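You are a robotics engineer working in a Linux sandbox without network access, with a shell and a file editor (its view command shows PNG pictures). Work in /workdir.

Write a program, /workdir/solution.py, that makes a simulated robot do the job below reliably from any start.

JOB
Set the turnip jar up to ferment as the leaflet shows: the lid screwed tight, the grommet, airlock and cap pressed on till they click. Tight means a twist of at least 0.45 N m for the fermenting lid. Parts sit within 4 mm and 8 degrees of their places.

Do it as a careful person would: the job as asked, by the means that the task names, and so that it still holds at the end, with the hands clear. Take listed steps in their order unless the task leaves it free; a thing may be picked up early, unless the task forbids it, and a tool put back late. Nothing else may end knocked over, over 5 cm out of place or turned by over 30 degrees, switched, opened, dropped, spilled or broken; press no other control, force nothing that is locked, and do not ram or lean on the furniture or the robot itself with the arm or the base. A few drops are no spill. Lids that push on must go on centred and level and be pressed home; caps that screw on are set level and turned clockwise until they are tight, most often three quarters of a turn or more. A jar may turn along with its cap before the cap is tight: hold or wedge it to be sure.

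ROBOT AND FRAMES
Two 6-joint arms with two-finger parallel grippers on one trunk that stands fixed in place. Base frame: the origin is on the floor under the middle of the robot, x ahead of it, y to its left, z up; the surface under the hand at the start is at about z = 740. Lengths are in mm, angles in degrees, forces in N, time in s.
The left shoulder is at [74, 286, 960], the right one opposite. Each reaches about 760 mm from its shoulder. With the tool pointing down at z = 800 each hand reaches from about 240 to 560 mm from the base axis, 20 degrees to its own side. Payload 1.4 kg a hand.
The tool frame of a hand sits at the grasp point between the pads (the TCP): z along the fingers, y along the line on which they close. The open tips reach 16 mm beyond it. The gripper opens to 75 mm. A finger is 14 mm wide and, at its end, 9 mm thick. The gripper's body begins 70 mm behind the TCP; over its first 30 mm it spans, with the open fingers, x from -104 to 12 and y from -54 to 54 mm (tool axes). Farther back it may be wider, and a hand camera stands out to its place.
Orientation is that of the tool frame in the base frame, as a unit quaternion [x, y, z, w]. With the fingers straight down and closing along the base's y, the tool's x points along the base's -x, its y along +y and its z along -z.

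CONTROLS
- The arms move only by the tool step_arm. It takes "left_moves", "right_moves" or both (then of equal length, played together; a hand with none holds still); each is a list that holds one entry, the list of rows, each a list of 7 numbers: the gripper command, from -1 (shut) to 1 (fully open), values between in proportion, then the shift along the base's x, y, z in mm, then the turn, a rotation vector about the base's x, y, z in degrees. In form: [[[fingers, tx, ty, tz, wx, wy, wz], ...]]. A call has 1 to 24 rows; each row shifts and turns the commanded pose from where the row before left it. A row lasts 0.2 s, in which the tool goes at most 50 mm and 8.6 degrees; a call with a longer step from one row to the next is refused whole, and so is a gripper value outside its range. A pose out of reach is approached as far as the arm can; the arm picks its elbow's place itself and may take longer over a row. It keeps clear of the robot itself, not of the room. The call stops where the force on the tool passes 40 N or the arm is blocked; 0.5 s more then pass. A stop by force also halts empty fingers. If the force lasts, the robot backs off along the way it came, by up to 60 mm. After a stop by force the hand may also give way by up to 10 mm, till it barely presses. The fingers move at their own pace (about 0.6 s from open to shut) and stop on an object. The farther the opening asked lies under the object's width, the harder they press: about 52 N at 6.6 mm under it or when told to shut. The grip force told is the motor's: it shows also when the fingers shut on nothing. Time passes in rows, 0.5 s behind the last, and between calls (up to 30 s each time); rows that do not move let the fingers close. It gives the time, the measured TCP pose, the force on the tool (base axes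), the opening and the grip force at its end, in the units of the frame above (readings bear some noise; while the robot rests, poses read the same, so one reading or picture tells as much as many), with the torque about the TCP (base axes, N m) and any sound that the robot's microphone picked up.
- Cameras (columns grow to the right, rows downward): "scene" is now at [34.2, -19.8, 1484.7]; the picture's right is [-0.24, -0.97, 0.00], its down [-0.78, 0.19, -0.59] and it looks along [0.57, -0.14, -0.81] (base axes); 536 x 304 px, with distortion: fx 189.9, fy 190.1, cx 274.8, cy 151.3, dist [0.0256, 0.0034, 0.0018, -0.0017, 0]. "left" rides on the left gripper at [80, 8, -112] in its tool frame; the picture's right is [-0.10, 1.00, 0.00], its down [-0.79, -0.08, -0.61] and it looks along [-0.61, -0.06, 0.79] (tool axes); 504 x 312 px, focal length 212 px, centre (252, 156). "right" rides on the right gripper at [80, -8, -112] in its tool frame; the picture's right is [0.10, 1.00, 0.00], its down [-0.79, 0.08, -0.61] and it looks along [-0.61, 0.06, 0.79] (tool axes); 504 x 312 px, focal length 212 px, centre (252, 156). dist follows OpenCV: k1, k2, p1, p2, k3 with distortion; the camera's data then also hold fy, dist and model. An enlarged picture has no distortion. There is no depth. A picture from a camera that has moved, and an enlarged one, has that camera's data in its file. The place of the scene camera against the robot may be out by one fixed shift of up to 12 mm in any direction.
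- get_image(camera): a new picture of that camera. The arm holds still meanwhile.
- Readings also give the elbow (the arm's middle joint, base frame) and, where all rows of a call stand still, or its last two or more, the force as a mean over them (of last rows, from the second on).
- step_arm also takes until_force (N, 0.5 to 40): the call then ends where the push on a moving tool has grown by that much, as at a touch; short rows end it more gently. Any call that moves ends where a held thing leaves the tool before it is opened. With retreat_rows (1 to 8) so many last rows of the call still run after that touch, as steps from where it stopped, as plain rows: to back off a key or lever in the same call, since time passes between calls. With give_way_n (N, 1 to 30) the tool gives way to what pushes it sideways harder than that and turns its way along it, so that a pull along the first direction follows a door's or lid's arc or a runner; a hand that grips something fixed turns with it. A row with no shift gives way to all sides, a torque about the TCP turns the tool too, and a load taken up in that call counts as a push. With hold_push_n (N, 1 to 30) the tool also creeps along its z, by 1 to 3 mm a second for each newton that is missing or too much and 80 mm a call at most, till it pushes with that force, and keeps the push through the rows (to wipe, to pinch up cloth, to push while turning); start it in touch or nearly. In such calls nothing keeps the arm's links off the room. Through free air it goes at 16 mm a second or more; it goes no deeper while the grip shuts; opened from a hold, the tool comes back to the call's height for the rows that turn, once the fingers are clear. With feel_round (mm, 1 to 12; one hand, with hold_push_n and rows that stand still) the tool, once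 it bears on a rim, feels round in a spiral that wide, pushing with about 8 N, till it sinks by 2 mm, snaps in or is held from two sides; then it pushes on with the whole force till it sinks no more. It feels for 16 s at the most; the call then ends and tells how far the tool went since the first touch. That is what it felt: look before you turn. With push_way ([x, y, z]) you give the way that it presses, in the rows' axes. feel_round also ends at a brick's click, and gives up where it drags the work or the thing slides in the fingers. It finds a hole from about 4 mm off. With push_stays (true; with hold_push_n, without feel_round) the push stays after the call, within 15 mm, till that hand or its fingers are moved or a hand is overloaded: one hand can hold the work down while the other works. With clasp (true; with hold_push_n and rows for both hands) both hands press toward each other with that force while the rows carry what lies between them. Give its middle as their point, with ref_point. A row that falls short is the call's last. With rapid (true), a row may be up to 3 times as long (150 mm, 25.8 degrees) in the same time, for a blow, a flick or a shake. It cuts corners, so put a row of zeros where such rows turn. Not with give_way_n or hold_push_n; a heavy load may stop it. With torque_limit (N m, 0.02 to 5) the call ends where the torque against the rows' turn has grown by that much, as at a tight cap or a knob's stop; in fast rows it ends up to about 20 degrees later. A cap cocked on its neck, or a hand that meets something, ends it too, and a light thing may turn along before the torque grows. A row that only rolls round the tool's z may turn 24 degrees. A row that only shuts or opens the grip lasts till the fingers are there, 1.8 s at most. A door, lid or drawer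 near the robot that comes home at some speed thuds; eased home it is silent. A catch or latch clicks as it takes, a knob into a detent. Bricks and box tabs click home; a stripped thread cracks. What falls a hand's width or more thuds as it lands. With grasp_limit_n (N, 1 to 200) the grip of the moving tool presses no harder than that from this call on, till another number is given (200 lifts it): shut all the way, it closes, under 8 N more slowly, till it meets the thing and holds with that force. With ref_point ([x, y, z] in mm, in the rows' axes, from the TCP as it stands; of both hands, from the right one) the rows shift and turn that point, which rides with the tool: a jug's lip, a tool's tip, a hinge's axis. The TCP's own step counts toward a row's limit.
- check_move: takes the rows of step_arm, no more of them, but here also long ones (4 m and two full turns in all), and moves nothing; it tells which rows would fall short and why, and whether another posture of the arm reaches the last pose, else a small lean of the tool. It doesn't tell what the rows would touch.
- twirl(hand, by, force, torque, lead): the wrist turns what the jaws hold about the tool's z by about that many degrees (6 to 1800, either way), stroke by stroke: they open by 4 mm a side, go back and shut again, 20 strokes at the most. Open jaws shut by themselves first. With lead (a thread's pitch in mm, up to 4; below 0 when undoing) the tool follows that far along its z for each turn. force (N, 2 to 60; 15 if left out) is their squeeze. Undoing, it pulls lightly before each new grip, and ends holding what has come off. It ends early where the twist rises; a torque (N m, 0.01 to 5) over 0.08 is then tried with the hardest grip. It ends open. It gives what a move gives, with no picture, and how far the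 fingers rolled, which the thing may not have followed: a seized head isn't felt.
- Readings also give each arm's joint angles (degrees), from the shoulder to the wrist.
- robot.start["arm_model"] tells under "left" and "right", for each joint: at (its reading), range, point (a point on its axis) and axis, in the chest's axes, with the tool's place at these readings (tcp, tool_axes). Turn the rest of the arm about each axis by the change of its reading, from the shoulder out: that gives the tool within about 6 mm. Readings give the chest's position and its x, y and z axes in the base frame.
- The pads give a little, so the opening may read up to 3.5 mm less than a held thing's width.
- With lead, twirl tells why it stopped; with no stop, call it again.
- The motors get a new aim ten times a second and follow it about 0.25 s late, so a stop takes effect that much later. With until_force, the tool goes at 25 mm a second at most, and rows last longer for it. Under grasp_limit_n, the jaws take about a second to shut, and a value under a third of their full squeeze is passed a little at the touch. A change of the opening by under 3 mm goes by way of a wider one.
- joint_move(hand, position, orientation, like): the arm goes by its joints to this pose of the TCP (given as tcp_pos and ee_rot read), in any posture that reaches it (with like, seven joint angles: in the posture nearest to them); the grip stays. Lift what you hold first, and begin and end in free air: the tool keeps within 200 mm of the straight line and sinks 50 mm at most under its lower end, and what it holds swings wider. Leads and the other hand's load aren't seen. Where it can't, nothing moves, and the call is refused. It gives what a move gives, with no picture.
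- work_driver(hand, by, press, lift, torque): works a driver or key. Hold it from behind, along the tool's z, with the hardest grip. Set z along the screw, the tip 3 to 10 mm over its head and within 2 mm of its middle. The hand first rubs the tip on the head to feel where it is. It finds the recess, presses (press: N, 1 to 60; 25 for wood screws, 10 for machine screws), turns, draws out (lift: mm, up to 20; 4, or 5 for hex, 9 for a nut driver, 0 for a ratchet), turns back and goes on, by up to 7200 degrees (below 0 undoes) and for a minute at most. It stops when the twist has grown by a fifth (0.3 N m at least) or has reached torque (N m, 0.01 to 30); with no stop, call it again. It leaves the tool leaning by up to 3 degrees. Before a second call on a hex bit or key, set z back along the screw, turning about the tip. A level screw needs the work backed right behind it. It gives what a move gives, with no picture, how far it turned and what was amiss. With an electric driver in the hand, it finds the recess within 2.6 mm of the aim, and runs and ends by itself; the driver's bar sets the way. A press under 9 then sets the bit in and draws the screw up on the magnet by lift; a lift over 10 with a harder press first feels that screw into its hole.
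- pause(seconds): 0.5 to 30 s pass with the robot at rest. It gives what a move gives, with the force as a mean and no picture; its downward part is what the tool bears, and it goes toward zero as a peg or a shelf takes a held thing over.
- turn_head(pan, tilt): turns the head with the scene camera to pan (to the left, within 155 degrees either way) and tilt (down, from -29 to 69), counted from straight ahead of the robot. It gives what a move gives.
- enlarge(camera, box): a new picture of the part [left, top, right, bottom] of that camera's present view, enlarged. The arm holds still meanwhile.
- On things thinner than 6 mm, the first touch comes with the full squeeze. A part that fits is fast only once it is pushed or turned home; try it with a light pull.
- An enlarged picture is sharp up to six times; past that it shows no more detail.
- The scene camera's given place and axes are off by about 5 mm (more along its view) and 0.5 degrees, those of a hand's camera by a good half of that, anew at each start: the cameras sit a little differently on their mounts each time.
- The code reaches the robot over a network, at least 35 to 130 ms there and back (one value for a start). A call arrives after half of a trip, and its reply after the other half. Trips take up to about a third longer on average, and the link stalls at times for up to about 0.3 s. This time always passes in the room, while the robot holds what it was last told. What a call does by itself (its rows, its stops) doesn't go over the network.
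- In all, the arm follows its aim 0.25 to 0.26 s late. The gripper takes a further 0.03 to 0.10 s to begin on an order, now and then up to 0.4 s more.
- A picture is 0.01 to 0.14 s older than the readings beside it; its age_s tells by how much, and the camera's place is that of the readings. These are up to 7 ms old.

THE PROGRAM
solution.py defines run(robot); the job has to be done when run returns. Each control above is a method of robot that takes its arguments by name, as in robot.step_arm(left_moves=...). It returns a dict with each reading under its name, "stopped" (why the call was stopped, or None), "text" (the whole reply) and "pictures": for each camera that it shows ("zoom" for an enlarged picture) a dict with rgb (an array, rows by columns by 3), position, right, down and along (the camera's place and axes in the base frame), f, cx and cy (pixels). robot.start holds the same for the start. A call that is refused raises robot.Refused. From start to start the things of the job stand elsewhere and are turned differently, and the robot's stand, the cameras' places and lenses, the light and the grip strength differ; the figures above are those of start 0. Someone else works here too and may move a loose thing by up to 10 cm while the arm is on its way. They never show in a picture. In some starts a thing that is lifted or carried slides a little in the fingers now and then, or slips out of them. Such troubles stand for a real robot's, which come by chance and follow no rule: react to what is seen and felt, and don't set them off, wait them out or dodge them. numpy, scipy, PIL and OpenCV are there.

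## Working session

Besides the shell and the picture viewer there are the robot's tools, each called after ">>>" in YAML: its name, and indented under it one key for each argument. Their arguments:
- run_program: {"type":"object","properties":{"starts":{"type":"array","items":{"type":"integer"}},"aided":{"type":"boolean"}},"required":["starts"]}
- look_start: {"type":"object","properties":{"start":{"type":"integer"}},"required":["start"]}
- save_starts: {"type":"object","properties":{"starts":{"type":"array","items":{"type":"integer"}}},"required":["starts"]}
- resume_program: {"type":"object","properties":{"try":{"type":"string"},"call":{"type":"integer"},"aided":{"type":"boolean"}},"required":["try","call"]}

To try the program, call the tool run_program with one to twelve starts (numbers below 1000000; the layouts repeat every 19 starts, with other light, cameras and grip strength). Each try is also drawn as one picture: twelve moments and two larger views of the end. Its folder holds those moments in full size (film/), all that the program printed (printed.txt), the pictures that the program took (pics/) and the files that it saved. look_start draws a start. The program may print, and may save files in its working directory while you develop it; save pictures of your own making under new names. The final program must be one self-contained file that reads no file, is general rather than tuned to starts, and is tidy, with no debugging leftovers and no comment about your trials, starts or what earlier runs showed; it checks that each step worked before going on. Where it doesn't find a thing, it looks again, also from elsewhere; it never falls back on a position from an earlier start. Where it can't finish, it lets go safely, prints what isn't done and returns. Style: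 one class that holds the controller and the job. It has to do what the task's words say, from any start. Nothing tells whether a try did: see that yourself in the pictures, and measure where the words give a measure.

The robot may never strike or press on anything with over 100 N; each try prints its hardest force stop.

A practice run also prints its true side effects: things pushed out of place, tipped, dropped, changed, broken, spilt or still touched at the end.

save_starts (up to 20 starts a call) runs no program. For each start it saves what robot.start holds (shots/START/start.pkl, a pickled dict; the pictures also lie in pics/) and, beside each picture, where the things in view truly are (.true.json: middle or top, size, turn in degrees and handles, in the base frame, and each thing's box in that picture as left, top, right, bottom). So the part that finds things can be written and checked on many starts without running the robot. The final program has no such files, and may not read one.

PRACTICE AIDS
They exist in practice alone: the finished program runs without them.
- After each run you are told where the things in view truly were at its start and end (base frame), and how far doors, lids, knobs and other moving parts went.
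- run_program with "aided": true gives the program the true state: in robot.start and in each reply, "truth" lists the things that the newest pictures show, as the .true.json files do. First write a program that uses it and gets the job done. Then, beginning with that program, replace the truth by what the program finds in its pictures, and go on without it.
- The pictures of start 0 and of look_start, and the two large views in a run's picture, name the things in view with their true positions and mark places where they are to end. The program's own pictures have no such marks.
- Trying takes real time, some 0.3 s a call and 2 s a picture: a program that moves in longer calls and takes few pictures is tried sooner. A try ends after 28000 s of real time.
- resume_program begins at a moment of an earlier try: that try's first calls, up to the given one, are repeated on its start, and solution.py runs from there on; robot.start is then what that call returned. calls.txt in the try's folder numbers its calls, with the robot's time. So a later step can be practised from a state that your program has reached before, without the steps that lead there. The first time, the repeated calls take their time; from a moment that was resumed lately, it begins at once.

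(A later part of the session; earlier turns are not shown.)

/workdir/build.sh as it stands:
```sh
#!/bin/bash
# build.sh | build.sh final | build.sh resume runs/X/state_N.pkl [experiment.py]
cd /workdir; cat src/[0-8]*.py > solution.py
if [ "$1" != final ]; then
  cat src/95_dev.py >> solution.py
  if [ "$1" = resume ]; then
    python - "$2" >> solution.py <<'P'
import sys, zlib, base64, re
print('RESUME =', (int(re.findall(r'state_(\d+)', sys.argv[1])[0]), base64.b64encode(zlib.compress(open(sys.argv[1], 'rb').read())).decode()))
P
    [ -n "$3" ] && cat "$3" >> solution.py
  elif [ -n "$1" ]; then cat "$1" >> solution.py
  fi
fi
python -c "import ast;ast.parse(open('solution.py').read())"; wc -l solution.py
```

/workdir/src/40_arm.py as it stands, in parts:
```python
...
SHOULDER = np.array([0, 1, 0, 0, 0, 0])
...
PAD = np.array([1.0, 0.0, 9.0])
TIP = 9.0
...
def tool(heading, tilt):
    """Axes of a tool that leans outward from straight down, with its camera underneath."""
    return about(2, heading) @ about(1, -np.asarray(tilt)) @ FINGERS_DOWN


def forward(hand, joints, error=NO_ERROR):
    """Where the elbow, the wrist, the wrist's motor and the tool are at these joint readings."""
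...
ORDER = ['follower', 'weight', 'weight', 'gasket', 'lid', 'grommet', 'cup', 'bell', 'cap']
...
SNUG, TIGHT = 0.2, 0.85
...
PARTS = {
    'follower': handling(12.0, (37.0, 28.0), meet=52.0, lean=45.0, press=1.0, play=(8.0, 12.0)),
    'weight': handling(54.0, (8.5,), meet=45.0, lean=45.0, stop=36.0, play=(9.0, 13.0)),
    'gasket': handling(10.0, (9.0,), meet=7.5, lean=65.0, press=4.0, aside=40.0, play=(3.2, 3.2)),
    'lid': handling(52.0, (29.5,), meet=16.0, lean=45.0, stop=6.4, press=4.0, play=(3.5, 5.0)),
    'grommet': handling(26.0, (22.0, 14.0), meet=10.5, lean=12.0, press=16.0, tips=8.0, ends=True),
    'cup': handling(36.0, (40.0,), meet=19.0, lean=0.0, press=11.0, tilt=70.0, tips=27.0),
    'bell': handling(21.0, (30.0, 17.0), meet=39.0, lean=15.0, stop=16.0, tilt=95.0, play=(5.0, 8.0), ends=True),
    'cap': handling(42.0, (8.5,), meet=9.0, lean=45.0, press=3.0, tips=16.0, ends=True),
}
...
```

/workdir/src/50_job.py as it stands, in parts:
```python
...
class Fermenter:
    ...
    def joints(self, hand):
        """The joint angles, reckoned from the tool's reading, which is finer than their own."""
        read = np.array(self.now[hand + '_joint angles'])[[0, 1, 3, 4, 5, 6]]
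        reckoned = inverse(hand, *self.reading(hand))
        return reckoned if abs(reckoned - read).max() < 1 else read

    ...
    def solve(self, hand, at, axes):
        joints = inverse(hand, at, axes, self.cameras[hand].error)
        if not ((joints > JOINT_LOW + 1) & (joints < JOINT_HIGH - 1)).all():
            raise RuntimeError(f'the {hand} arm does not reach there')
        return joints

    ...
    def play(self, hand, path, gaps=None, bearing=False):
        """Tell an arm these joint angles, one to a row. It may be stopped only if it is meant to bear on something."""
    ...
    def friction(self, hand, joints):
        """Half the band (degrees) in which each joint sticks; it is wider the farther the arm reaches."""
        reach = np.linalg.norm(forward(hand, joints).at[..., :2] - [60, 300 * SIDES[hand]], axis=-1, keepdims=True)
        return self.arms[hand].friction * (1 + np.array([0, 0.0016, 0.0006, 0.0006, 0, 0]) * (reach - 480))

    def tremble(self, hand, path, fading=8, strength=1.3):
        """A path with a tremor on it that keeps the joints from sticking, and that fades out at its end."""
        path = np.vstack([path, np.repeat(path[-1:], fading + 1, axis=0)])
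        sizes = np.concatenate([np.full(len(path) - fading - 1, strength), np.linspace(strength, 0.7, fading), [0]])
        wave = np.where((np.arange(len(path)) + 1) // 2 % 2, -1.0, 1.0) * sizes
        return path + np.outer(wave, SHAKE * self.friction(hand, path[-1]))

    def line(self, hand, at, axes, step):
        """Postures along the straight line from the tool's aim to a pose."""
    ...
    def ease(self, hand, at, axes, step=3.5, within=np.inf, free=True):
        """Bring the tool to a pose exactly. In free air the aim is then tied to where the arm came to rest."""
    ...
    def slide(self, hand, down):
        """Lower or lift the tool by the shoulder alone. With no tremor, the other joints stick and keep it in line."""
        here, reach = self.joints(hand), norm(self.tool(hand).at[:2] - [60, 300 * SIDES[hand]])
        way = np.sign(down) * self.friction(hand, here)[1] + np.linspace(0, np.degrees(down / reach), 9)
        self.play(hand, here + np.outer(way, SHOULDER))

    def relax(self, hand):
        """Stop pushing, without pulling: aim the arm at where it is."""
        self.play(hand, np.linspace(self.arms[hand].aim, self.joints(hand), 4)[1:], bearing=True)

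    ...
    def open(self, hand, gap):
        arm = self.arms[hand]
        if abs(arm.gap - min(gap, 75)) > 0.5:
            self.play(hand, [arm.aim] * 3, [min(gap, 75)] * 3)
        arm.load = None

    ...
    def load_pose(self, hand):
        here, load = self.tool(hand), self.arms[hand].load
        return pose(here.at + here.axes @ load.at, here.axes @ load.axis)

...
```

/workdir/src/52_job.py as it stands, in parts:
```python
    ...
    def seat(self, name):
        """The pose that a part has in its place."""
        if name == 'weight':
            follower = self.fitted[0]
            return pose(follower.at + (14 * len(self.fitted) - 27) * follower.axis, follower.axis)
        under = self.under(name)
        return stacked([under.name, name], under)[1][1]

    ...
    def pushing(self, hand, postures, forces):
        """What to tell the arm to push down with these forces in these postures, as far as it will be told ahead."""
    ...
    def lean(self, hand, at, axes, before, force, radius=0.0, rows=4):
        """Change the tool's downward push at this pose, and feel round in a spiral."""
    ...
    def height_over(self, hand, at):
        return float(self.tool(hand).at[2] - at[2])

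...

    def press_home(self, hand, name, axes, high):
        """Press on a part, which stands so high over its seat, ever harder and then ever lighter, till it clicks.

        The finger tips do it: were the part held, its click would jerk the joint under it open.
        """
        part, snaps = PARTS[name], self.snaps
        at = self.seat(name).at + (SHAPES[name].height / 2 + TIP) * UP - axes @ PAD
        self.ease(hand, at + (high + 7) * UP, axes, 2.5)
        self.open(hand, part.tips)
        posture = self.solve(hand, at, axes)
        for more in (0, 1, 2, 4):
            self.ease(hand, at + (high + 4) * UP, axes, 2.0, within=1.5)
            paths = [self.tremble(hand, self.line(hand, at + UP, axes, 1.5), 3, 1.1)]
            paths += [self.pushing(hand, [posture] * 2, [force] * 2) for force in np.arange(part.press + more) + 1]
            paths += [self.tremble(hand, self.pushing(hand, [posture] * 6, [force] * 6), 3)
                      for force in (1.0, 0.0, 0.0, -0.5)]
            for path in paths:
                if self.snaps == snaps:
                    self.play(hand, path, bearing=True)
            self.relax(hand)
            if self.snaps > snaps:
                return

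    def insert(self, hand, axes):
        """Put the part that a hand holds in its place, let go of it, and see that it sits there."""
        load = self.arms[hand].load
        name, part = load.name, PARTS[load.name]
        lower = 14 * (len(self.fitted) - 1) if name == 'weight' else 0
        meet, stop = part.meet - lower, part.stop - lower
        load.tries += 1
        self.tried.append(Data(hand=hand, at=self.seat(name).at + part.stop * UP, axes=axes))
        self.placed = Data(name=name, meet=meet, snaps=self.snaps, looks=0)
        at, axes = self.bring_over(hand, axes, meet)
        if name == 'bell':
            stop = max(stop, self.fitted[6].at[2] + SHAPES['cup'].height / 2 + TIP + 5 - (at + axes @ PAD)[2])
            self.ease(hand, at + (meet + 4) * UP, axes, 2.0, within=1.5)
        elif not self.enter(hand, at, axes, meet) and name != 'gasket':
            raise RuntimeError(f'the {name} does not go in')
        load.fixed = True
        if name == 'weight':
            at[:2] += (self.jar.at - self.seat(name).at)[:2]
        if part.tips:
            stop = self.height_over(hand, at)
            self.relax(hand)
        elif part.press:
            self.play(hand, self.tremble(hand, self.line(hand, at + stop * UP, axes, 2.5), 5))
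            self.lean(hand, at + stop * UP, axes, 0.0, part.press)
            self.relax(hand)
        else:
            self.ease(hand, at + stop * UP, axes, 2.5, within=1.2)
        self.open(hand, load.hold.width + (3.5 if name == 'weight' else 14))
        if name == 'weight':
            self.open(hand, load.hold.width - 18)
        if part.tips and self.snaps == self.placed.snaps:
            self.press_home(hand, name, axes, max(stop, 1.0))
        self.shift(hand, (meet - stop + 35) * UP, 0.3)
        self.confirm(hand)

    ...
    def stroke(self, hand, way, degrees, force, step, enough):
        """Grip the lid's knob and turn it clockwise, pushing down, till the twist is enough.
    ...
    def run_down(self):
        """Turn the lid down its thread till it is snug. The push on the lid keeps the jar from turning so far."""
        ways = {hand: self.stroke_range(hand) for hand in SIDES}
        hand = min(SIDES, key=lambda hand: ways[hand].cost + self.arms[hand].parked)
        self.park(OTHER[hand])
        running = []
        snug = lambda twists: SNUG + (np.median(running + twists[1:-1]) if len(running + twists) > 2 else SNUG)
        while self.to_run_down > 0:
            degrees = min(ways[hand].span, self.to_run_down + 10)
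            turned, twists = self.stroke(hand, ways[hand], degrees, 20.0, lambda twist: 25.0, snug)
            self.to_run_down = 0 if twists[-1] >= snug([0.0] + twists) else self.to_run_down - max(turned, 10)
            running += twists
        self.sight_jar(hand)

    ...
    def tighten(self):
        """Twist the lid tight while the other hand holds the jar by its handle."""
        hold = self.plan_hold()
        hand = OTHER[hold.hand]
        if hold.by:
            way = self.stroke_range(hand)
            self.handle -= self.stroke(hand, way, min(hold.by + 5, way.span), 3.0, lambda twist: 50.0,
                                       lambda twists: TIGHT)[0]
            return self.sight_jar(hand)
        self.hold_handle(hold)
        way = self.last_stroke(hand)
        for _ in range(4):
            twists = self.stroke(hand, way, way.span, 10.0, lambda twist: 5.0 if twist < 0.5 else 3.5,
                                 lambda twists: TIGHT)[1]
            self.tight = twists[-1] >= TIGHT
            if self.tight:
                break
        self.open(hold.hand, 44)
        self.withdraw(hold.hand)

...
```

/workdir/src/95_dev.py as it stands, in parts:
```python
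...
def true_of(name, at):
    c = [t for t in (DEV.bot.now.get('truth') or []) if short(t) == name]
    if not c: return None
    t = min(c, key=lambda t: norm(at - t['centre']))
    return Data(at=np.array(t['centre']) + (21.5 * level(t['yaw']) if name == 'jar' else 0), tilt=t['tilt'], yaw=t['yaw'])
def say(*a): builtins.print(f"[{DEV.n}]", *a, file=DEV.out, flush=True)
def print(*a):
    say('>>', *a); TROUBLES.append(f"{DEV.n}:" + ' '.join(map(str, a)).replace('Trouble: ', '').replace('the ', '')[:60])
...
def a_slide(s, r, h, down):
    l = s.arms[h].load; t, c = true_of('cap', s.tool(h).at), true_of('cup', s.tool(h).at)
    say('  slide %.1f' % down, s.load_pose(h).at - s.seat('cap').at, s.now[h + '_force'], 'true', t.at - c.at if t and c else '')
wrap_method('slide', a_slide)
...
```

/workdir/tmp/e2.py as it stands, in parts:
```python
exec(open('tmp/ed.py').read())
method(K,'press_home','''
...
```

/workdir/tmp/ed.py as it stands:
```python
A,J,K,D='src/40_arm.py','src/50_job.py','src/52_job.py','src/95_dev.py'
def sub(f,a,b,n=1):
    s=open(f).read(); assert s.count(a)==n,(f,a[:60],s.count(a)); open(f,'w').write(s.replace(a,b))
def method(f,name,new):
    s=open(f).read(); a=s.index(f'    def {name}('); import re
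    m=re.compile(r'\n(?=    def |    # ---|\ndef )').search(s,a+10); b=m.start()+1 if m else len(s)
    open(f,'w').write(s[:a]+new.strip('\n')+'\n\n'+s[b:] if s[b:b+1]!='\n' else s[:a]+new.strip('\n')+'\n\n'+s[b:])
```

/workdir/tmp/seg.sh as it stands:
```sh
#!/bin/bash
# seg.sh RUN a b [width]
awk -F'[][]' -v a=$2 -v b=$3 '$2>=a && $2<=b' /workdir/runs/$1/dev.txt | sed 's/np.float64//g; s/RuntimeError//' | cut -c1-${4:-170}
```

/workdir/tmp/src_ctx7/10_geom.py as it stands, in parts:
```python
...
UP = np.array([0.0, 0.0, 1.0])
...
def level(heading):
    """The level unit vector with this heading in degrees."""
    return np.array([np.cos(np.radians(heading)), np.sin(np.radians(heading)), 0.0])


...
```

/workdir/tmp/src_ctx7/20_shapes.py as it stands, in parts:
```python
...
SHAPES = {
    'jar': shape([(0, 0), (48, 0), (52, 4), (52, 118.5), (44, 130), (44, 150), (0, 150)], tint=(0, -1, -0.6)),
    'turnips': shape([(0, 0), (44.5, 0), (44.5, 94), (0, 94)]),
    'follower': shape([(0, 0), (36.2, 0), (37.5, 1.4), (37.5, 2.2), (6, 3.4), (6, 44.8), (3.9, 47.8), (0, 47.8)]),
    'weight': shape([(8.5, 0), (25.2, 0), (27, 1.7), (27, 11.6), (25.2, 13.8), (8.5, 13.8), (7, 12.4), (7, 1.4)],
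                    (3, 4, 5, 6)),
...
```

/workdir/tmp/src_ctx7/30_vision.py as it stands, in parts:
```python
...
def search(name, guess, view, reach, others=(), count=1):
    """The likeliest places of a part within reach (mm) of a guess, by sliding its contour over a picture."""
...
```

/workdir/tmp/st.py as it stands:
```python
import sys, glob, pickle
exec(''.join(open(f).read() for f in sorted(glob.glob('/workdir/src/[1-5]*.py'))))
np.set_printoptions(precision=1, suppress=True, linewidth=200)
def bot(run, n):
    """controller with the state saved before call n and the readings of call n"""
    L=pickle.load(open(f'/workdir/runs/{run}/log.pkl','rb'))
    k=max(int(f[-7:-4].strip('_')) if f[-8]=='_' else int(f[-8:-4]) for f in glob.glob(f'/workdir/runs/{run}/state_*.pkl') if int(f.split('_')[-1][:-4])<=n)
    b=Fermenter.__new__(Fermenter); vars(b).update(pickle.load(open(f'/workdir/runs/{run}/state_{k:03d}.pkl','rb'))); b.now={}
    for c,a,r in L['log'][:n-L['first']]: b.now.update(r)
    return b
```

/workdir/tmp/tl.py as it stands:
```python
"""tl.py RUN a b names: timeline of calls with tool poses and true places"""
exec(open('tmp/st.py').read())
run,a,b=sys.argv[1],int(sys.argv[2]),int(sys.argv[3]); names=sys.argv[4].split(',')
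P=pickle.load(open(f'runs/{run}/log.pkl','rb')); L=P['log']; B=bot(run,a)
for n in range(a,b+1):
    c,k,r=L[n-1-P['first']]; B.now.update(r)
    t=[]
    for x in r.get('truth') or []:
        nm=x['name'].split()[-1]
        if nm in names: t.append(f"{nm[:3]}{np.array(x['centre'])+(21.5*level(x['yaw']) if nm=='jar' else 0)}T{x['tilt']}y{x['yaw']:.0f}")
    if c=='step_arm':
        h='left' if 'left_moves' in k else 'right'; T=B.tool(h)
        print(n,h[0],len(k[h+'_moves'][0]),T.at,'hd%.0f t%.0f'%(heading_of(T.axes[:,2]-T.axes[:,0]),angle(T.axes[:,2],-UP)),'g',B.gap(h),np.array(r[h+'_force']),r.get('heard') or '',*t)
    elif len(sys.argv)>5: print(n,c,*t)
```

```bash
cd /workdir && ls -d runs/02[5-9]* runs/03[7-9]* runs/04[01]*; for r in runs/03[7-9]* runs/04[01]*; do echo == $r; grep "X \|HEARD\|press_home" $r/dev.txt | sed 's/np.float64//g' | cut -c1-120 | awk 'NR<=14 || NR%4==0' | head -26; done
```

```text
runs/025_start6
runs/026_start6
runs/027_start6
runs/028_start6
runs/029_start6
runs/037_start46
runs/038_start46
runs/039_start55
runs/040_start55
runs/041_start55
== runs/037_start46
[225] X A (2.5, 2.5, 2)  (-1 1 10 T13) (9 1 15 T13) (12 3 7 T4) (10 3 7 T4) [618.5  11. ]
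[234] X A (-2.5, 2.5, -2)  (-6 1 8 T12) (2 -0 13 T13) (-0 0 0 T0) (-0 0 0 T0) [618.5  11. ]
[241] X A (2.5, -2.5, -2)  (-2 -3 12 T13) (4 -9 15 T13) (8 -8 7 T3) (7 -5 7 T3) [618.5  11. ]
[248] X A (-2.5, -2.5, 2)  (-7 -3 9 T13) (1 -5 14 T12) (1 -6 6 T5) (1 -5 6 T5) [618.5  11. ]
[252] X A (0, 4, 0) the left arm does not reach there
[254] X A (4, 0, 2) the left arm does not reach there
[256] X A (-4, 0, 0) the left arm does not reach there
[258] X B (2.5, 2.5, 2) the left arm does not reach there
[260] X B (-2.5, 2.5, -2) the left arm does not reach there
[262] X B (2.5, -2.5, -2) the left arm does not reach there
[264] X B (-2.5, -2.5, 2) the left arm does not reach there
[266] X B (0, 4, 0) the left arm does not reach there
[268] X B (4, 0, 2) the left arm does not reach there
[270] X B (-4, 0, 0) the left arm does not reach there
[279] X C (-2.5, 2.5, -2)  (-5 1 14 T9) (1 0 8 T10) (-0 0 0 T0) (-0 0 0 T0) [618.5  11. ]
[294] X C (4, 0, 2) the left arm does not reach there
== runs/038_start46
[226] X A (3, 1.7, 2)  (-2 3 11 T12) (9 5 14 T12) (11 2 8 T2) (8 2 7 T2) [618.5  11. ]
[233] X A (-3, 1.7, -2)  (-7 5 9 T11) (5 6 14 T11) (4 5 7 T3) (1 4 7 T3) [618.5  11. ]
[240] X A (3, -1.7, -2)  (1 -0 8 T11) (11 0 13 T10) (15 -3 9 T5) (7 -5 9 T4) [618.5  11. ]
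[249] X A (-3, -1.7, 2)  (-8 3 10 T13) (3 2 14 T12) (-0 -0 2 T2) (-2 -0 2 T2) [618.5  10. ]
[256] X A (0, 3, 0)  (-2 7 12 T11) (6 8 14 T11) (8 3 8 T4) (6 3 8 T4) [618.5  10. ]
[265] X A (0, -3, 0)  (-4 2 8 T10) (5 1 11 T5) (8 1 6 T11) (6 1 6 T11) [618.5  10.4]
[269] X A (4, 0, 2) the left arm does not reach there
[271] X A (-4, 0, 0) the left arm does not reach there
[273] X B (3, 1.7, 2) the left arm does not reach there
[275] X B (-3, 1.7, -2) the left arm does not reach there
[277] X B (3, -1.7, -2) the left arm does not reach there
[279] X B (-3, -1.7, 2) the left arm does not reach there
[281] X B (0, 3, 0) the left arm does not reach there
[283] X B (0, -3, 0) the left arm does not reach there
[287] X B (-4, 0, 0) the left arm does not reach there
== runs/039_start55
[217] X Bh (2, 2, 2)  (-4 5 10 T12) (0 2 10 T12) (0 0 5 T2) (0 0 1 T2) [439.6 -75.8]
[224] X Bh (-2, 2, -2)  (-7 4 8 T11) (-3 4 9 T12) (4 1 7 T5) (4 1 7 T5) [439.6 -76.8]
[233] X Bh (2, -2, -2)  (-2 2 8 T11) (0 0 8 T11) (0 0 0 T0) (0 0 0 T0) [439.6 -76.8]
[240] X Bh (-2, -2, 2)  (-8 -1 7 T12) (10 -1 13 T9) (10 -2 8 T4) (3 -1 8 T3) [439.6 -76.8]
[247] X Bh (0, 3, 0)  (-5 5 10 T11) (-2 4 10 T11) (2 2 6 T4) (3 2 6 T4) [439.6 -76.8]
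[256] X Bh (0, -3, 0)  (-6 1 8 T13) (-6 1 9 T14) (1 -1 0 T0) (-0 -0 0 T0) [439.2 -77.2]
[263] X By (2, 2, 2)  (-3 4 10 T13) (0 1 10 T13) (1 -0 0 T0) (-0 0 1 T1) [439.2 -77.2]
[270] X By (-2, 2, -2)  (-7 2 8 T12) (-6 1 8 T13) (0 1 1 T2) (1 1 1 T1) [439.2 -78.2]
[279] X By (2, -2, -2)  (-4 -2 9 T11) (0 -1 9 T12) (1 0 0 T0) (1 0 0 T0) [439.6 -78.3]
[286] X By (-2, -2, 2)  (-7 1 8 T12) (-6 0 7 T12) (-0 1 1 T1) (-0 1 1 T1) [439.6 -78.3]
[293] X By (0, 3, 0)  (-5 2 7 T10) (-5 2 8 T11) (-0 1 0 T0) (-0 1 0 T0) [439.6 -78.3]
[300] X By (0, -3, 0)  (-7 -0 8 T13) (-6 -0 8 T14) (2 1 6 T0) (0 0 0 T0) [438.9 -79.5]
[307] X Oy (2, 2, 2)  (-4 2 10 T9) (3 1 12 T8) (22 6 8 T3) (13 5 7 T2) [439.6 -78.3]
[314] X Oy (-2, 2, -2)  (-10 1 8 T8) (1 0 8 T8) (1 0 1 T1) (-0 1 0 T1) [439.6 -78.3]
[328] X Oy (-2, -2, 2)  (-10 -2 12 T8) (20 1 13 T5) (17 2 8 T3) (8 1 7 T2) [439.6 -78.3]
== runs/040_start55
[508] X lateral [('gro', [438.0, -76.0, 915.0], 0), ('cup', [438.0, -76.0, 941.0], 0)]
[512] X f0.5 0.1838379382391184 -0.8629256035314233 [('gro', [438.0, -76.0, 915.0], 0), ('cup', [438.0, -76.0, 941.0], 0
[513] X f1.0 4.500075073978671 -0.10125581099838554 [('gro', [438.0, -76.0, 915.0], 2), ('cup', [439.0, -75.0, 942.0], 2
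[514] X f1.5 5.632885530628496 -0.7783701264622219 [('gro', [438.0, -76.0, 915.0], 3), ('cup', [439.0, -75.0, 942.0], 3)
[515] X f2.0 7.028190344433732 -1.428182730987136 [('gro', [438.0, -75.0, 915.0], 4), ('cup', [439.0, -74.0, 942.0], 4)]
[516] X f2.5 7.665674385491556 -1.4414344522493086 [('gro', [438.0, -75.0, 915.0], 5), ('cup', [440.0, -74.0, 942.0], 5)
[517] X f3.0 8.555344054428613 -1.2353464480811744 [('gro', [438.0, -75.0, 915.0], 5), ('cup', [440.0, -74.0, 942.0], 5)
[518] X f3.5 9.535670719099528 -2.839665128045088 [('gro', [438.0, -75.0, 915.0], 6), ('cup', [440.0, -73.0, 942.0], 6)]
[519] X f4.0 10.160560281580604 -2.303434017861803 [('gro', [438.0, -75.0, 915.0], 7), ('cup', [441.0, -73.0, 942.0], 7)
[520] X f4.5 11.279071837092037 -3.0201757276078056 [('gro', [438.0, -75.0, 915.0], 8), ('cup', [441.0, -73.0, 942.0], 8
[521] X f5.0 12.561922652918216 -2.8000377337629216 [('gro', [438.0, -75.0, 916.0], 9), ('cup', [442.0, -73.0, 942.0], 9
[522] X f5.5 13.96557982938486 -3.5766835538916375 [('gro', [439.0, -75.0, 916.0], 10), ('cup', [442.0, -72.0, 942.0], 1
[523] X f6.0 15.650122365462662 -3.081804144324025 [('gro', [439.0, -74.0, 916.0], 11), ('cup', [443.0, -71.0, 942.0], 1
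[524] X f6.5 17.352280894646437 -4.208869786568439 [('gro', [440.0, -74.0, 916.0], 12), ('cup', [444.0, -71.0, 942.0], 1
[526] X f7.5 26.60601926895041 -3.044827094294293 [('gro', [446.0, -69.0, 918.0], 15), ('cup', [451.0, -65.0, 944.0], 15
[531] X vertical [('gro', [439.0, -75.0, 917.0], 11), ('cup', [443.0, -71.0, 944.0], 11)]
== runs/041_start55
[536] X start [([438.0, -76.0, 975.0], 0, 148.0)] [ 0.2 -1.1  6.9]
[537] X static 1 [([438.0, -76.0, 975.0], 0, 148.0)] [-1.1  0.6  2.6] [2.4, -1.0, 1.3]
[538] X static 2 [([438.0, -76.0, 974.0], 0, 148.0)] [-1.3  1.8  0.5] [1.8, -1.6, 3.0]
[539] X static 3 [([438.0, -76.0, 974.0], 0, 148.0)] [-1.1  2.1  0.1] [1.0, -3.1, 4.7]
[540] X static 4 [([438.0, -76.0, 974.0], 0, 148.0)] [-1.7  1.7 -0.6] [0.0, -0.8, 2.9]
[541] X static 3 [([438.0, -76.0, 974.0], 0, 148.0)] [-1.5  1.5 -0.1] [2.3, -1.9, 3.8]
[542] X static 2 [([438.0, -76.0, 974.0], 0, 148.0)] [-1.6  1.6  0.3] [1.1, -1.6, 3.0]
[543] X shake 3 [([439.0, -77.0, 974.0], 1, 148.0)] [ 0.5  0.8 -0.4] [-1.5, -0.7, 2.2]
[544] X shake 3 [([439.0, -77.0, 974.0], 1, 148.0)] [ 1.   0.5 -0.4] [1.9, -2.0, 4.3]
[545] X shake 3 [([438.0, -76.0, 974.0], 0, 148.0)] [ 0.2  1.6 -0.3] [-1.9, 1.1, 2.7]
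[546] X shake 2 [([438.0, -76.0, 974.0], 0, 148.0)] [1.2 1.2 0.1] [0.5, -0.6, 2.0]
[547] X shake 2 [([438.0, -76.0, 974.0], 0, 148.0)] [ 1.  -0.1  0.1] [1.8, -1.3, 2.5]
[548] X shake 2 [([439.0, -76.0, 974.0], 1, 148.0)] [ 0.8 -0.5  0.1] [0.3, 0.8, 2.6]
[549] X shake 1 [([438.0, -76.0, 974.0], 1, 148.0)] [ 2.3 -1.3  0.5] [1.9, -2.0, 2.1]
[551] X shake 1 [([438.0, -76.0, 975.0], 0, 148.0)] [ 0.8 -0.2  0.6] [0.7, -1.6, 2.0]
[555] X shake 0 [([438.0, -76.0, 975.0], 0, 148.0)] [-0.4 -1.1  1.2] [1.9, -1.5, 1.3]
[559] X shake 8 [([438.0, -76.0, 973.0], 0, 148.0)] [-0.7  1.3 -3.2] [0.7, -1.4, 7.8]
```

```bash
cd /workdir && grep -v "inspect\|load\|refit\|sight\|pick\|onward\|grasp\|vantage" runs/027_start6/dev.txt | sed 's/np.float64//g' | cut -c1-125 | head -90
```

```text
[340] RESYNC right [-0.   0.5 -1.   0.4 -0.1  0. ]
[350] tips on grommet go915 [0.4 0.7 3.3] [1.7, 2.9, 1.6] [-0.06, 0.06, 0.01]
[355] HEARD snap [0.9, 1.0, 4.4]
[355] F5 go914 [ 0.4 -0.5  0.9] [0.9, 1.0, 4.4] [0.03, 0.05, -0.03]
[374] == down from 24
[384] off go914
[385] --- step 6 cup 716s cpu1
[406] enter True [ 0.5 -0.1 10.1] 19.0
[406] entered go914 cp950 [ 0.5 -0.1 10.1] [0.4, 0.3, 0.1] [-0.01, -0.03, 0.02]
[408] let go go914 cp941
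[415] tips on cup go914 cp941 [0.7 0.9 3.2] [1.5, 1.2, 0.6] [-0.06, 0.07, -0.02]
[419] HEARD snap [3.0, 1.7, 3.1]
[419] F4 go914 cp940 [0.6 0.2 1. ] [3.0, 1.7, 3.1] [0.02, 0.04, -0.02]
[419] == down from 4
[422] off go914 cp940
[423] --- step 7 bell 792s cpu4
[423] --- step 7 bell 792s cpu4
[428] hollow -0.15 end [ 0. -0.  1.] at 40
[454] confirm bell sc0.83/1.00 off [-0.9  0.6 -1.3] [414.4   7.8 951. ] T0.7 err[ 2.4 -2.2 -0. ] T0 y139 high sc0.31/1.00 [-0
[478] enter True [-0.1  0.   2.6] 9.0
[478] entered go914 cp940 cp974 [-0.1  0.   2.6] [2.3, 2.6, 2.1] [0.01, 0.04, -0.01]
[480] let go go914 cp940 cp973
[483] HEARD snap [-1.2, -1.0, -0.2]
[484] tips on cap go914 cp940 cp973 [ 0.5 -0.8  3.9] [3.0, 2.1, 4.9] [-0.03, 0.03, -0.02]
[495] HEARD pop [0.6, 0.1, 12.0]
[495] F11 go914 cp940 cp973 [-0.  -1.8  1.8] [0.6, 0.1, 12.0] [-0.04, -0.11, 0.0]
[496] HEARD pop [2.4, 0.9, 16.4]
[496] F12 go913 cp940 cp973 [ 0.4 -2.6  1.2] [2.4, 0.9, 16.4] [-0.09, -0.07, -0.01]
[504] == down from 20
[509] HEARD snap [0.5, 0.9, 7.8]
[509] F5 go914 cp940 cp973 [-0.6 -1.6  2.5] [0.5, 0.9, 7.8] [-0.09, -0.06, 0.02]
[510] F2 go914 cp940 cp974 [-0.1 -1.6  3.1] [-1.4, -1.4, 2.5] [-0.1, -0.02, -0.01]
[512] off go914 cp940 cp973
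[515] tips on cap go914 cp940/2 cp974/2 [ 1.3 -0.   3.8] [5.1, 3.4, 7.3] [-0.09, 0.0, -0.02]
[519] F4 go914 cp940 cp974/2 [0.5 0.3 3.1] [0.9, 0.9, 6.3] [0.02, -0.07, 0.01]
[520] F5 go914 cp940 cp974 [0.4 0.1 2.8] [-0.5, -1.7, 6.7] [0.0, -0.09, -0.01]
[521] F6 go914 cp940 cp973 [-0.2  0.2  2.4] [-1.9, -1.9, 6.3] [0.01, -0.12, 0.02]
[528] HEARD pop [-2.3, -0.9, 12.2]
[528] F13 go913 cp940 cp973 [ 0.4 -2.3  1. ] [-2.3, -0.9, 12.2] [0.01, -0.14, -0.02]
[532] HEARD snap [-0.5, -0.2, 19.7]
[532] F17 go913 cp940 cp973 [-1.3 -3.  -0.1] [-0.5, -0.2, 19.7] [-0.07, -0.14, -0.02]
[533] HEARD pop [-1.0, 0.3, 20.4]
[533] F18 go913 cp940 cp973 [-1.2 -3.6 -0.8] [-1.0, 0.3, 20.4] [-0.08, -0.16, -0.02]
[537] == down from 22
[542] F7 go914 cp940 cp973 [-0.5 -1.1  2.1] [1.8, 0.9, 9.1] [-0.04, -0.06, 0.03]
[543] HEARD snap [4.2, 3.0, 11.1]
[543] F4 go914 cp940 cp974 [-0.2 -0.6  2.7] [4.2, 3.0, 11.1] [-0.13, -0.03, 0.0]
[544] F1 go914 cp940/2 cp974/2 [ 1.2 -1.1  3.1] [1.1, 1.6, 5.3] [-0.12, -0.03, 0.0]
[546] off go914 cp940 cp973
[552] == pull
[555] HEARD pop [0.4, 0.5, -3.2]
[555] F-6 go914 cp941 cp986/3 [ 4.7  3.7 13.4] [0.4, 0.5, -3.2] [-0.04, 0.06, -0.05]
[555] END cpu15
```

```bash
cd /workdir && tmp/seg.sh 045_start65 118 145 190; echo ...; tmp/seg.sh 045_start65 255 612 210 | grep -v "refit\|grasp"; tmp/seg.sh 045_start56 115 150 170
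```

```text
[123] refit follower sc0.81/0.54 [620.5  16.5 865.1] T3.5 err[2.5 5.5 3.1] T0 y-9 [-0.6  0.3]
[123] confirm weight sc0.68/0.77 off [ 0.5 -0.5 -1.2] [621.6  15.4 851. ] T0.7 err[3.6 4.4 2. ] T0 y-156
[123] --- step 2 weight 218s cpu38
[129] inspect weight sc0.77/1.00 [364.6 211.1 746.7] T0.0 err[-0.4  2.1 -0.3] T0 y95
[129] pick weight hd-20 left L2 a0 r0 tilt45 cost-0.3 to hd-30 
[133] inspect weight sc0.87/1.00 [365.3 211.8 747.2] T0.0 err[0.3 2.8 0.2] T0 y95
[135] STOPPED stopped in row 6 (left hand): the force on the tool passed its limit at 40 N (the readings are from after the stop); the commanded pose is now the mea
[135] RAISE grasp ('the left arm stopped: stopped in row 6 (left hand): the force on the tool passed its limit at 40 N (the readings are from after the stop sc0.87/1.00
[135] >> Trouble: the left arm stopped: stopped in row 6 (left hand): the force on the tool passed its limit at 40 N (the readings are from after the stop); the commanded pose is now the mea
[138] --- step 2 weight 252s cpu41
...
[257] stroke right first60 span60 tilt55 turned58 [0.17, -0.05, -0.03] [('jar', 815.0, -3.0), ('lid', 900.0, 98.0)]
[266] STOPPED stopped in row 6 (right hand): the arm was blocked; the commanded pose is now the measured one
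[267] STOPPED stopped in row 8 (right hand): the arm was blocked; the commanded pose is now the measured one
[270] stroke right first60 span60 tilt55 turned57 [0.11, -0.09, -0.03] [('jar', 815.0, -3.0), ('lid', 900.0, 41.0)]
[279] STOPPED stopped in row 6 (right hand): the arm was blocked; the commanded pose is now the measured one
[280] STOPPED stopped in row 8 (right hand): the arm was blocked; the commanded pose is now the measured one
[283] stroke right first60 span60 tilt55 turned58 [0.16, -0.08, 0.0] [('jar', 815.0, -4.0), ('lid', 899.0, -18.0)]
[294] stroke right first60 span60 tilt55 turned22 [0.17] [('jar', 815.0, -4.0), ('lid', 899.0, -41.0)]
[295] sight lid sc0.82/0.95 [621.5   8.2 900.8] T0.9 err[ 4.5 -0.8  1.8] T0 y-41
[295] --- step 5 grommet 597s cpu61
[305] survey gro cup bel cap jar [621.5   8.2 816.1] 175 True
[305] hold {'cost': 2.3, 'hand': 'left', 'by': 0.0, 'aslant': -20.0, 'tilt': 70.0}
[310] handle gap 11.8 [('jar', 815.0, -12.0), ('lid', 899.0, -49.0)]
[328] stroke right first60 span30 tilt55 turned28 [0.15, 0.19, 0.13, 0.17, 0.17, 0.12] [('jar', 815.0, -12.0), ('lid', 899.0, -78.0)]
[343] stroke right first60 span30 tilt55 turned27 [0.17, 0.17, 0.17, 0.17, 0.13, 0.14] [('jar', 815.0, -12.0), ('lid', 898.0, -105.0)]
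[359] stroke right first60 span30 tilt55 turned28 [0.15, 0.16, 0.17, 0.17, 0.19, 0.14] [('jar', 815.0, -13.0), ('lid', 898.0, -134.0)]
[374] stroke right first60 span30 tilt55 turned28 [0.16, 0.17, 0.16, 0.15, 0.15, 0.14] [('jar', 815.0, -13.0), ('lid', 898.0, -162.0)]
[376] --- step 5 grommet 746s cpu68
[389] survey gro cup bel cap jar [622.6  -2.2 816.2] 164 True
[389] hold {'cost': 3.7, 'hand': 'left', 'by': 0.0, 'aslant': -30.0, 'tilt': 70.0}
[394] handle gap 12.1 [('jar', 815.0, -34.0), ('lid', 898.0, 176.0)]
[399] RAISE stroke ('the lid is not where it was seen') sc0.33/1.00
[399] >> Trouble: the lid is not where it was seen
[405] --- step 5 grommet 803s cpu75
[417] survey gro cup bel cap jar [620.2 -19.1 816.2] 145 True
[417] hold {'cost': 4.0, 'hand': 'left', 'by': 0.0, 'aslant': -20.0, 'tilt': 60.0}
[421] handle gap 12.1 [('jar', 815.0, -43.0), ('lid', 898.0, 167.0)]
[438] stroke right first50 span30 tilt45 turned28 [0.16, 0.17, 0.14, 0.14, 0.1, 0.15] [('jar', 815.0, -44.0), ('lid', 897.0, 138.0)]
[454] stroke right first50 span30 tilt45 turned28 [0.17, 0.15, 0.15, 0.17, 0.15, 0.17] [('jar', 815.0, -44.0), ('lid', 897.0, 109.0)]
[469] stroke right first50 span30 tilt45 turned27 [0.15, 0.15, 0.12, 0.14, 0.16, 0.15] [('jar', 815.0, -44.0), ('lid', 897.0, 82.0)]
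[484] stroke right first50 span30 tilt45 turned28 [0.14, 0.14, 0.15, 0.17, 0.14, 0.15] [('jar', 815.0, -45.0), ('lid', 896.0, 53.0)]
[486] --- step 5 grommet 957s cpu84
[498] survey gro cup bel cap jar [615.8 -28.9 815.8] 134 True
[498] hold {'cost': 4.0, 'hand': 'left', 'by': 0.0, 'aslant': -30.0, 'tilt': 60.0}
[502] handle gap 12.6 [('jar', 816.0, -53.0), ('lid', 897.0, 45.0)]
[521] stroke right first50 span30 tilt50 turned28 [0.13, 0.13, 0.13, 0.18, 0.16, 0.14] [('jar', 815.0, -54.0), ('lid', 896.0, 16.0)]
[536] stroke right first50 span30 tilt50 turned27 [0.13, 0.22, 0.14, 0.15, 0.13, 0.13] [('jar', 815.0, -55.0), ('lid', 896.0, -12.0)]
[552] stroke right first50 span30 tilt50 turned28 [0.16, 0.15, 0.13, 0.14, 0.12, 0.13] [('jar', 815.0, -56.0), ('lid', 895.0, -41.0)]
[564] STOPPED stopped in row 2 (right hand): the arm was blocked; the commanded pose is now the measured one
[567] stroke right first50 span30 tilt50 turned28 [0.15, 0.12, 0.14, 0.13, 0.11, -0.01] [('jar', 815.0, -56.0), ('lid', 895.0, -70.0)]
[569] --- step 5 grommet 1110s cpu90
[581] survey gro cup bel cap jar [611.1 -39.3 815.1] 117 True
[581] hold {'cost': 4.3, 'hand': 'left', 'by': 0.0, 'aslant': -10.0, 'tilt': 40.0}
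[585] handle gap 12.3 [('jar', 815.0, -66.0), ('lid', 896.0, -72.0)]
[603] stroke right first70 span30 tilt50 turned25 [0.18, 0.15, 0.16, 0.15, 0.56, 0.83, 0.9] [('jar', 815.0, -67.0), ('lid', 895.0, -96.0)]
[605] --- step 5 grommet 1174s cpu95
[119] inspect weight sc0.85/1.00 [292.2 307.7 754.3] T0.5 err[-3.8 -2.3 -0.7] T0 y30
[119] pick weight hd-60 left L2 a0 r0 tilt25 cost-0.8 to hd-40 
[123] inspect weight sc0.90/1.00 [291.7 308.6 755. ] T0.8 err[-4.3 -1.4 -0. ] T0 y30
[126] grasp weight gap 53.1 [-1.3 -0.1 -1.1] [0.1, 0.3, 0.0]
[127] STOPPED stopped in row 9 (left hand): the held thing left the tool; the commanded pose is now the measured one
[127] RAISE pick ('the left arm stopped: stopped in row 9 (left hand): the held thing left the tool; the commanded pose is now the measured one') sc0.90/1.00
[127] >> Trouble: the left arm stopped: stopped in row 9 (left hand): the held thing left the tool; the commanded pose is now the measured one
[130] --- step 2 weight 238s cpu39
[140] survey wei gas lid gro_T60 cup bel cap jar [408.7 -31.1 817.9] 0 True
[142] inspect weight sc0.86/1.00 [291.7 304.3 753.9] T0.6 err[-3.3 -1.7 -1.1] T0 y26
[142] pick weight hd-60 left L2 a0 r0 tilt25 cost-1.0 to hd-40 
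[146] inspect weight sc0.90/1.00 [291.7 303.8 754.3] T0.7 err[-3.3 -2.2 -0.7] T0 y26
[149] grasp weight gap 52.9 [ 0.   0.5 -1.5] [-1.8, 0.3, -0.1]
```

```bash
cd /workdir && python - <<'E'
import glob,re
for f in sorted(glob.glob('runs/0[34][0-9]_*/dev.txt')):
    if int(f[5:8])<35: continue
    last=None; out=[]; n=0
    for l in open(f):
        m=re.search(r"\('jar', [\d.]+, (-?[\d.]+)\)",l)
        if ' stroke ' in l and 'RAISE' not in l: n+=1
        if m:
            y=float(m[1])
            if 'handle gap' in l and last is not None: out.append(round((y-last+180)%360-180))
            last=y
    if out: print(f[5:-8],out,'strokes',n,end=' | ')
E
echo; python tmp/tl.py 045_start65 131 137 weight | cut -c1-200; grep -n "STOPPED" runs/043_start26/dev.txt | cut -c1-80
```

```text
035_start0 [1] strokes 8 | 035_start4 [0, 10, 1] strokes 10 | 035_start9 [3] strokes 6 | 036_start38 [2] strokes 8 | 036_start46 [-1] strokes 11 | 036_start47 [0] strokes 6 | 036_start55 [0] strokes 6 | 042_start20 [0] strokes 6 | 042_start21 [0] strokes 6 | 042_start22 [1] strokes 8 | 042_start24 [3] strokes 6 | 043_start26 [0] strokes 7 | 043_start29 [1] strokes 7 | 043_start30 [1] strokes 7 | 043_start31 [5] strokes 7 | 043_start32 [0] strokes 8 | 043_start34 [-1] strokes 6 | 043_start35 [-1] strokes 7 | 043_start37 [0] strokes 7 | 045_start42 [1] strokes 8 | 045_start51 [-1] strokes 7 | 045_start56 [-1] strokes 7 | 045_start65 [-8, -21, -9, -8, -10] strokes 17 | 
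131 l 8 [362.4 210.8 784.3] hd-20 t46 g 71.8 [ 0.8 -1.1 -1.5]  wei[618.  11. 849.]T0y-156 wei[365. 209. 747.]T0y95
132 l 15 [358.4 213.4 775. ] hd-20 t45 g 71.8 [ 1.1 -0.8 -1.9]  wei[618.  11. 849.]T0y-156 wei[365. 209. 747.]T0y95
134 l 14 [361.8 214.1 761.8] hd-20 t45 g 71.8 [-0.2  0.4  0.3]  wei[618.  11. 849.]T0y-156 wei[365. 209. 747.]T0y95
135 l 13 [358.7 214.3 756. ] hd-20 t45 g 71.9 [-2.4  2.4  5.6]  wei[618.  11. 849.]T0y-156 wei[365. 209. 747.]T0y95
136 l 3 [358.7 214.3 756.1] hd-20 t45 g 71.9 [-2.3  1.9  4.8]  wei[618.  11. 849.]T0y-156 wei[365. 209. 747.]T0y95
137 l 3 [359.  215.1 756.2] hd-20 t45 g 74.7 [-2.5  1.7  4.2]  wei[618.  11. 849.]T0y-156 wei[365. 209. 747.]T0y95
178:[501] STOPPED stopped in row 6 (right hand): the force on the tool passed it
```

```bash
cd /workdir && cat > tmp/e3.py <<'E'
exec(open('tmp/ed.py').read())
method(K,'poke_in','''
    def poise(self, hand, at, axes, within):
        """Hold the tool a few millimetres over a place, so that the shoulder alone brings it there."""
        over = forward(hand, self.solve(hand, at, axes) - 0.7 * SHOULDER, self.cameras[hand].error)
        self.ease(hand, over.at, over.axes, 2.0, within)

    def poke_in(self, hand, at, axes, meet):
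        """Let the cap down on the cup, here and there, till it sinks. A tremor would jerk the cup's joints open."""
        snaps = self.snaps
        for aside in [0 * UP] * 2 + [1.7 * level(heading) for heading in (180, 60, 300, 120, 0, 240)]:
            self.poise(hand, at + aside + (meet + 2) * UP, axes, 0.9)
            for goal in (2.5, 1.5):
                self.slide(hand, self.height_over(hand, at) - goal)
                if self.snaps > snaps or self.height_over(hand, at) < meet - 4.5:
                    return True
            self.slide(hand, -9.0)
        return False
''')
method(K,'press_home','''
    def press_home(self, hand, name, axes, high):
        """Press on a part, which stands so high over its seat, till it clicks: ever harder, and then with light taps.

        The finger tips do it: were the part held, its click would jerk the joint under it open. The
        shoulder is told ahead by as much as it sticks, so that it alone moves and the push is straight down.
        """
        part, snaps = PARTS[name], self.snaps
        at = self.seat(name).at + (SHAPES[name].height / 2 + TIP) * UP - axes @ PAD
        self.ease(hand, at + (high + 8) * UP, axes, 2.5)
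        self.open(hand, part.tips)
        for more in (0, 1, 2, 3):
            self.poise(hand, at + 4 * UP, axes, 1.5)
            self.slide(hand, self.height_over(hand, at) - 1)
            posture = self.joints(hand)
            lead = SHOULDER * self.friction(hand, posture)
            paths = [self.pushing(hand, [posture] * 2, [force] * 2) + lead for force in np.arange(part.press + more) + 1]
            paths += [self.tremble(hand, self.pushing(hand, [posture] * 6, [force] * 6), 3, 1.1)
                      for force in (0.5, 0.0, 0.0, -0.5)]
            for path in paths:
                if self.snaps == snaps:
                    self.play(hand, path, bearing=True)
            self.relax(hand)
            if self.snaps > snaps:
                return
            self.slide(hand, -8.0)
''')
sub(K,"""            stop = max(stop, self.fitted[6].at[2] + SHAPES['cup'].height / 2 + TIP + 5 - (at + axes @ PAD)[2])
            self.ease(hand, at + (meet + 4) * UP, axes, 2.0, within=1.5)
""","""            stop = max(stop, self.fitted[6].at[2] + SHAPES['cup'].height / 2 + TIP + 7 - (at + axes @ PAD)[2])
            self.poise(hand, at + (meet - 1) * UP, axes, 1.5)
""")
sub(K,"""        else:
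            self.ease(hand, at + stop * UP, axes, 2.5, within=1.2)
""","""        elif name == 'bell':
            self.slide(hand, self.height_over(hand, at) - stop)
        else:
            self.ease(hand, at + stop * UP, axes, 2.5, within=1.2)
""")
sub(K,"snug = lambda twists: SNUG + (np.median(running + twists[1:-1]) if len(running + twists) > 2 else SNUG)",
      "snug = lambda twists: SNUG + (max(np.median(running + twists[1:-1]), 0.1) if len(running + twists) > 2 else SNUG)")
sub(K,"""        for _ in range(4):
            twists = self.stroke(""","""        for _ in range(10):
            twists = self.stroke(""")
sub(A,"press=16.0","press=13.0")
sub(A,"press=11.0","press=7.0")
sub(A,"lean=45.0, press=3.0, tips=16.0","lean=45.0, press=9.0, tips=16.0")
sub(D,"""    l = s.arms[h].load; t, c = true_of('cap', s.tool(h).at), true_of('cup', s.tool(h).at)
    say('  slide %.1f' % down, s.load_pose(h).at - s.seat('cap').at, s.now[h + '_force'], 'true', t.at - c.at if t and c else '')""",
"""    l, name = s.arms[h].load, ORDER[len(s.fitted)]; t, c = true_of(name, s.tool(h).at), true_of('cup' if name in ('cap', 'bell') else 'lid', s.tool(h).at)
    T = s.tool(h); here = s.load_pose(h).at if l else T.at + T.axes @ PAD - (SHAPES[name].height / 2 + TIP) * UP
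    say('  slide %.1f' % down, name if l else 'tips', here - s.seat(name).at, s.now[h + '_force'], 'true', t.at - c.at if t and c else '')""")
E
python tmp/e3.py && ./build.sh && sed -n '/def insert/,/def sight_placed/p' src/52_job.py
```

```text
2414 solution.py
    def insert(self, hand, axes):
        """Put the part that a hand holds in its place, let go of it, and see that it sits there."""
        load = self.arms[hand].load
        name, part = load.name, PARTS[load.name]
        lower = 14 * (len(self.fitted) - 1) if name == 'weight' else 0
        meet, stop = part.meet - lower, part.stop - lower
        load.tries += 1
        self.tried.append(Data(hand=hand, at=self.seat(name).at + part.stop * UP, axes=axes))
        self.placed = Data(name=name, meet=meet, snaps=self.snaps, looks=0)
        at, axes = self.bring_over(hand, axes, meet)
        if name == 'bell':
            stop = max(stop, self.fitted[6].at[2] + SHAPES['cup'].height / 2 + TIP + 7 - (at + axes @ PAD)[2])
            self.poise(hand, at + (meet - 1) * UP, axes, 1.5)
        elif not self.enter(hand, at, axes, meet) and name != 'gasket':
            raise RuntimeError(f'the {name} does not go in')
        load.fixed = True
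        if name == 'weight':
            at[:2] += (self.jar.at - self.seat(name).at)[:2]
        if part.tips:
            stop = self.height_over(hand, at)
            self.relax(hand)
        elif part.press:
            self.play(hand, self.tremble(hand, self.line(hand, at + stop * UP, axes, 2.5), 5))
            self.lean(hand, at + stop * UP, axes, 0.0, part.press)
            self.relax(hand)
        elif name == 'bell':
            self.slide(hand, self.height_over(hand, at) - stop)
        else:
            self.ease(hand, at + stop * UP, axes, 2.5, within=1.2)
        self.open(hand, load.hold.width + (3.5 if name == 'weight' else 14))
        if name == 'weight':
            self.open(hand, load.hold.width - 18)
        if part.tips and self.snaps == self.placed.snaps:
            self.press_home(hand, name, axes, max(stop, 1.0))
        self.shift(hand, (meet - stop + 35) * UP, 0.3)
        self.confirm(hand)

    def sight_placed(self, hand):
```

```bash
cd /workdir && python - <<'E'
exec(open('tmp/ed.py').read())
sub(K,"""            stop = self.height_over(hand, at)
            self.relax(hand)
        elif part.press:
            self.play(hand, self.tremble(hand, self.line(hand, at + stop * UP, axes, 2.5), 5))
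            self.lean(hand, at + stop * UP, axes, 0.0, part.press)
            self.relax(hand)
""","""            stop = self.height_over(hand, at)
        elif part.press:
            self.play(hand, self.tremble(hand, self.line(hand, at + stop * UP, axes, 2.5), 5))
            self.lean(hand, at + stop * UP, axes, 0.0, part.press)
""")
sub(K,"""            self.ease(hand, at + stop * UP, axes, 2.5, within=1.2)
""","""            self.ease(hand, at + stop * UP, axes, 2.5, within=1.2)
        self.relax(hand)
""")
E
./build.sh
```

```text
2413 solution.py
```

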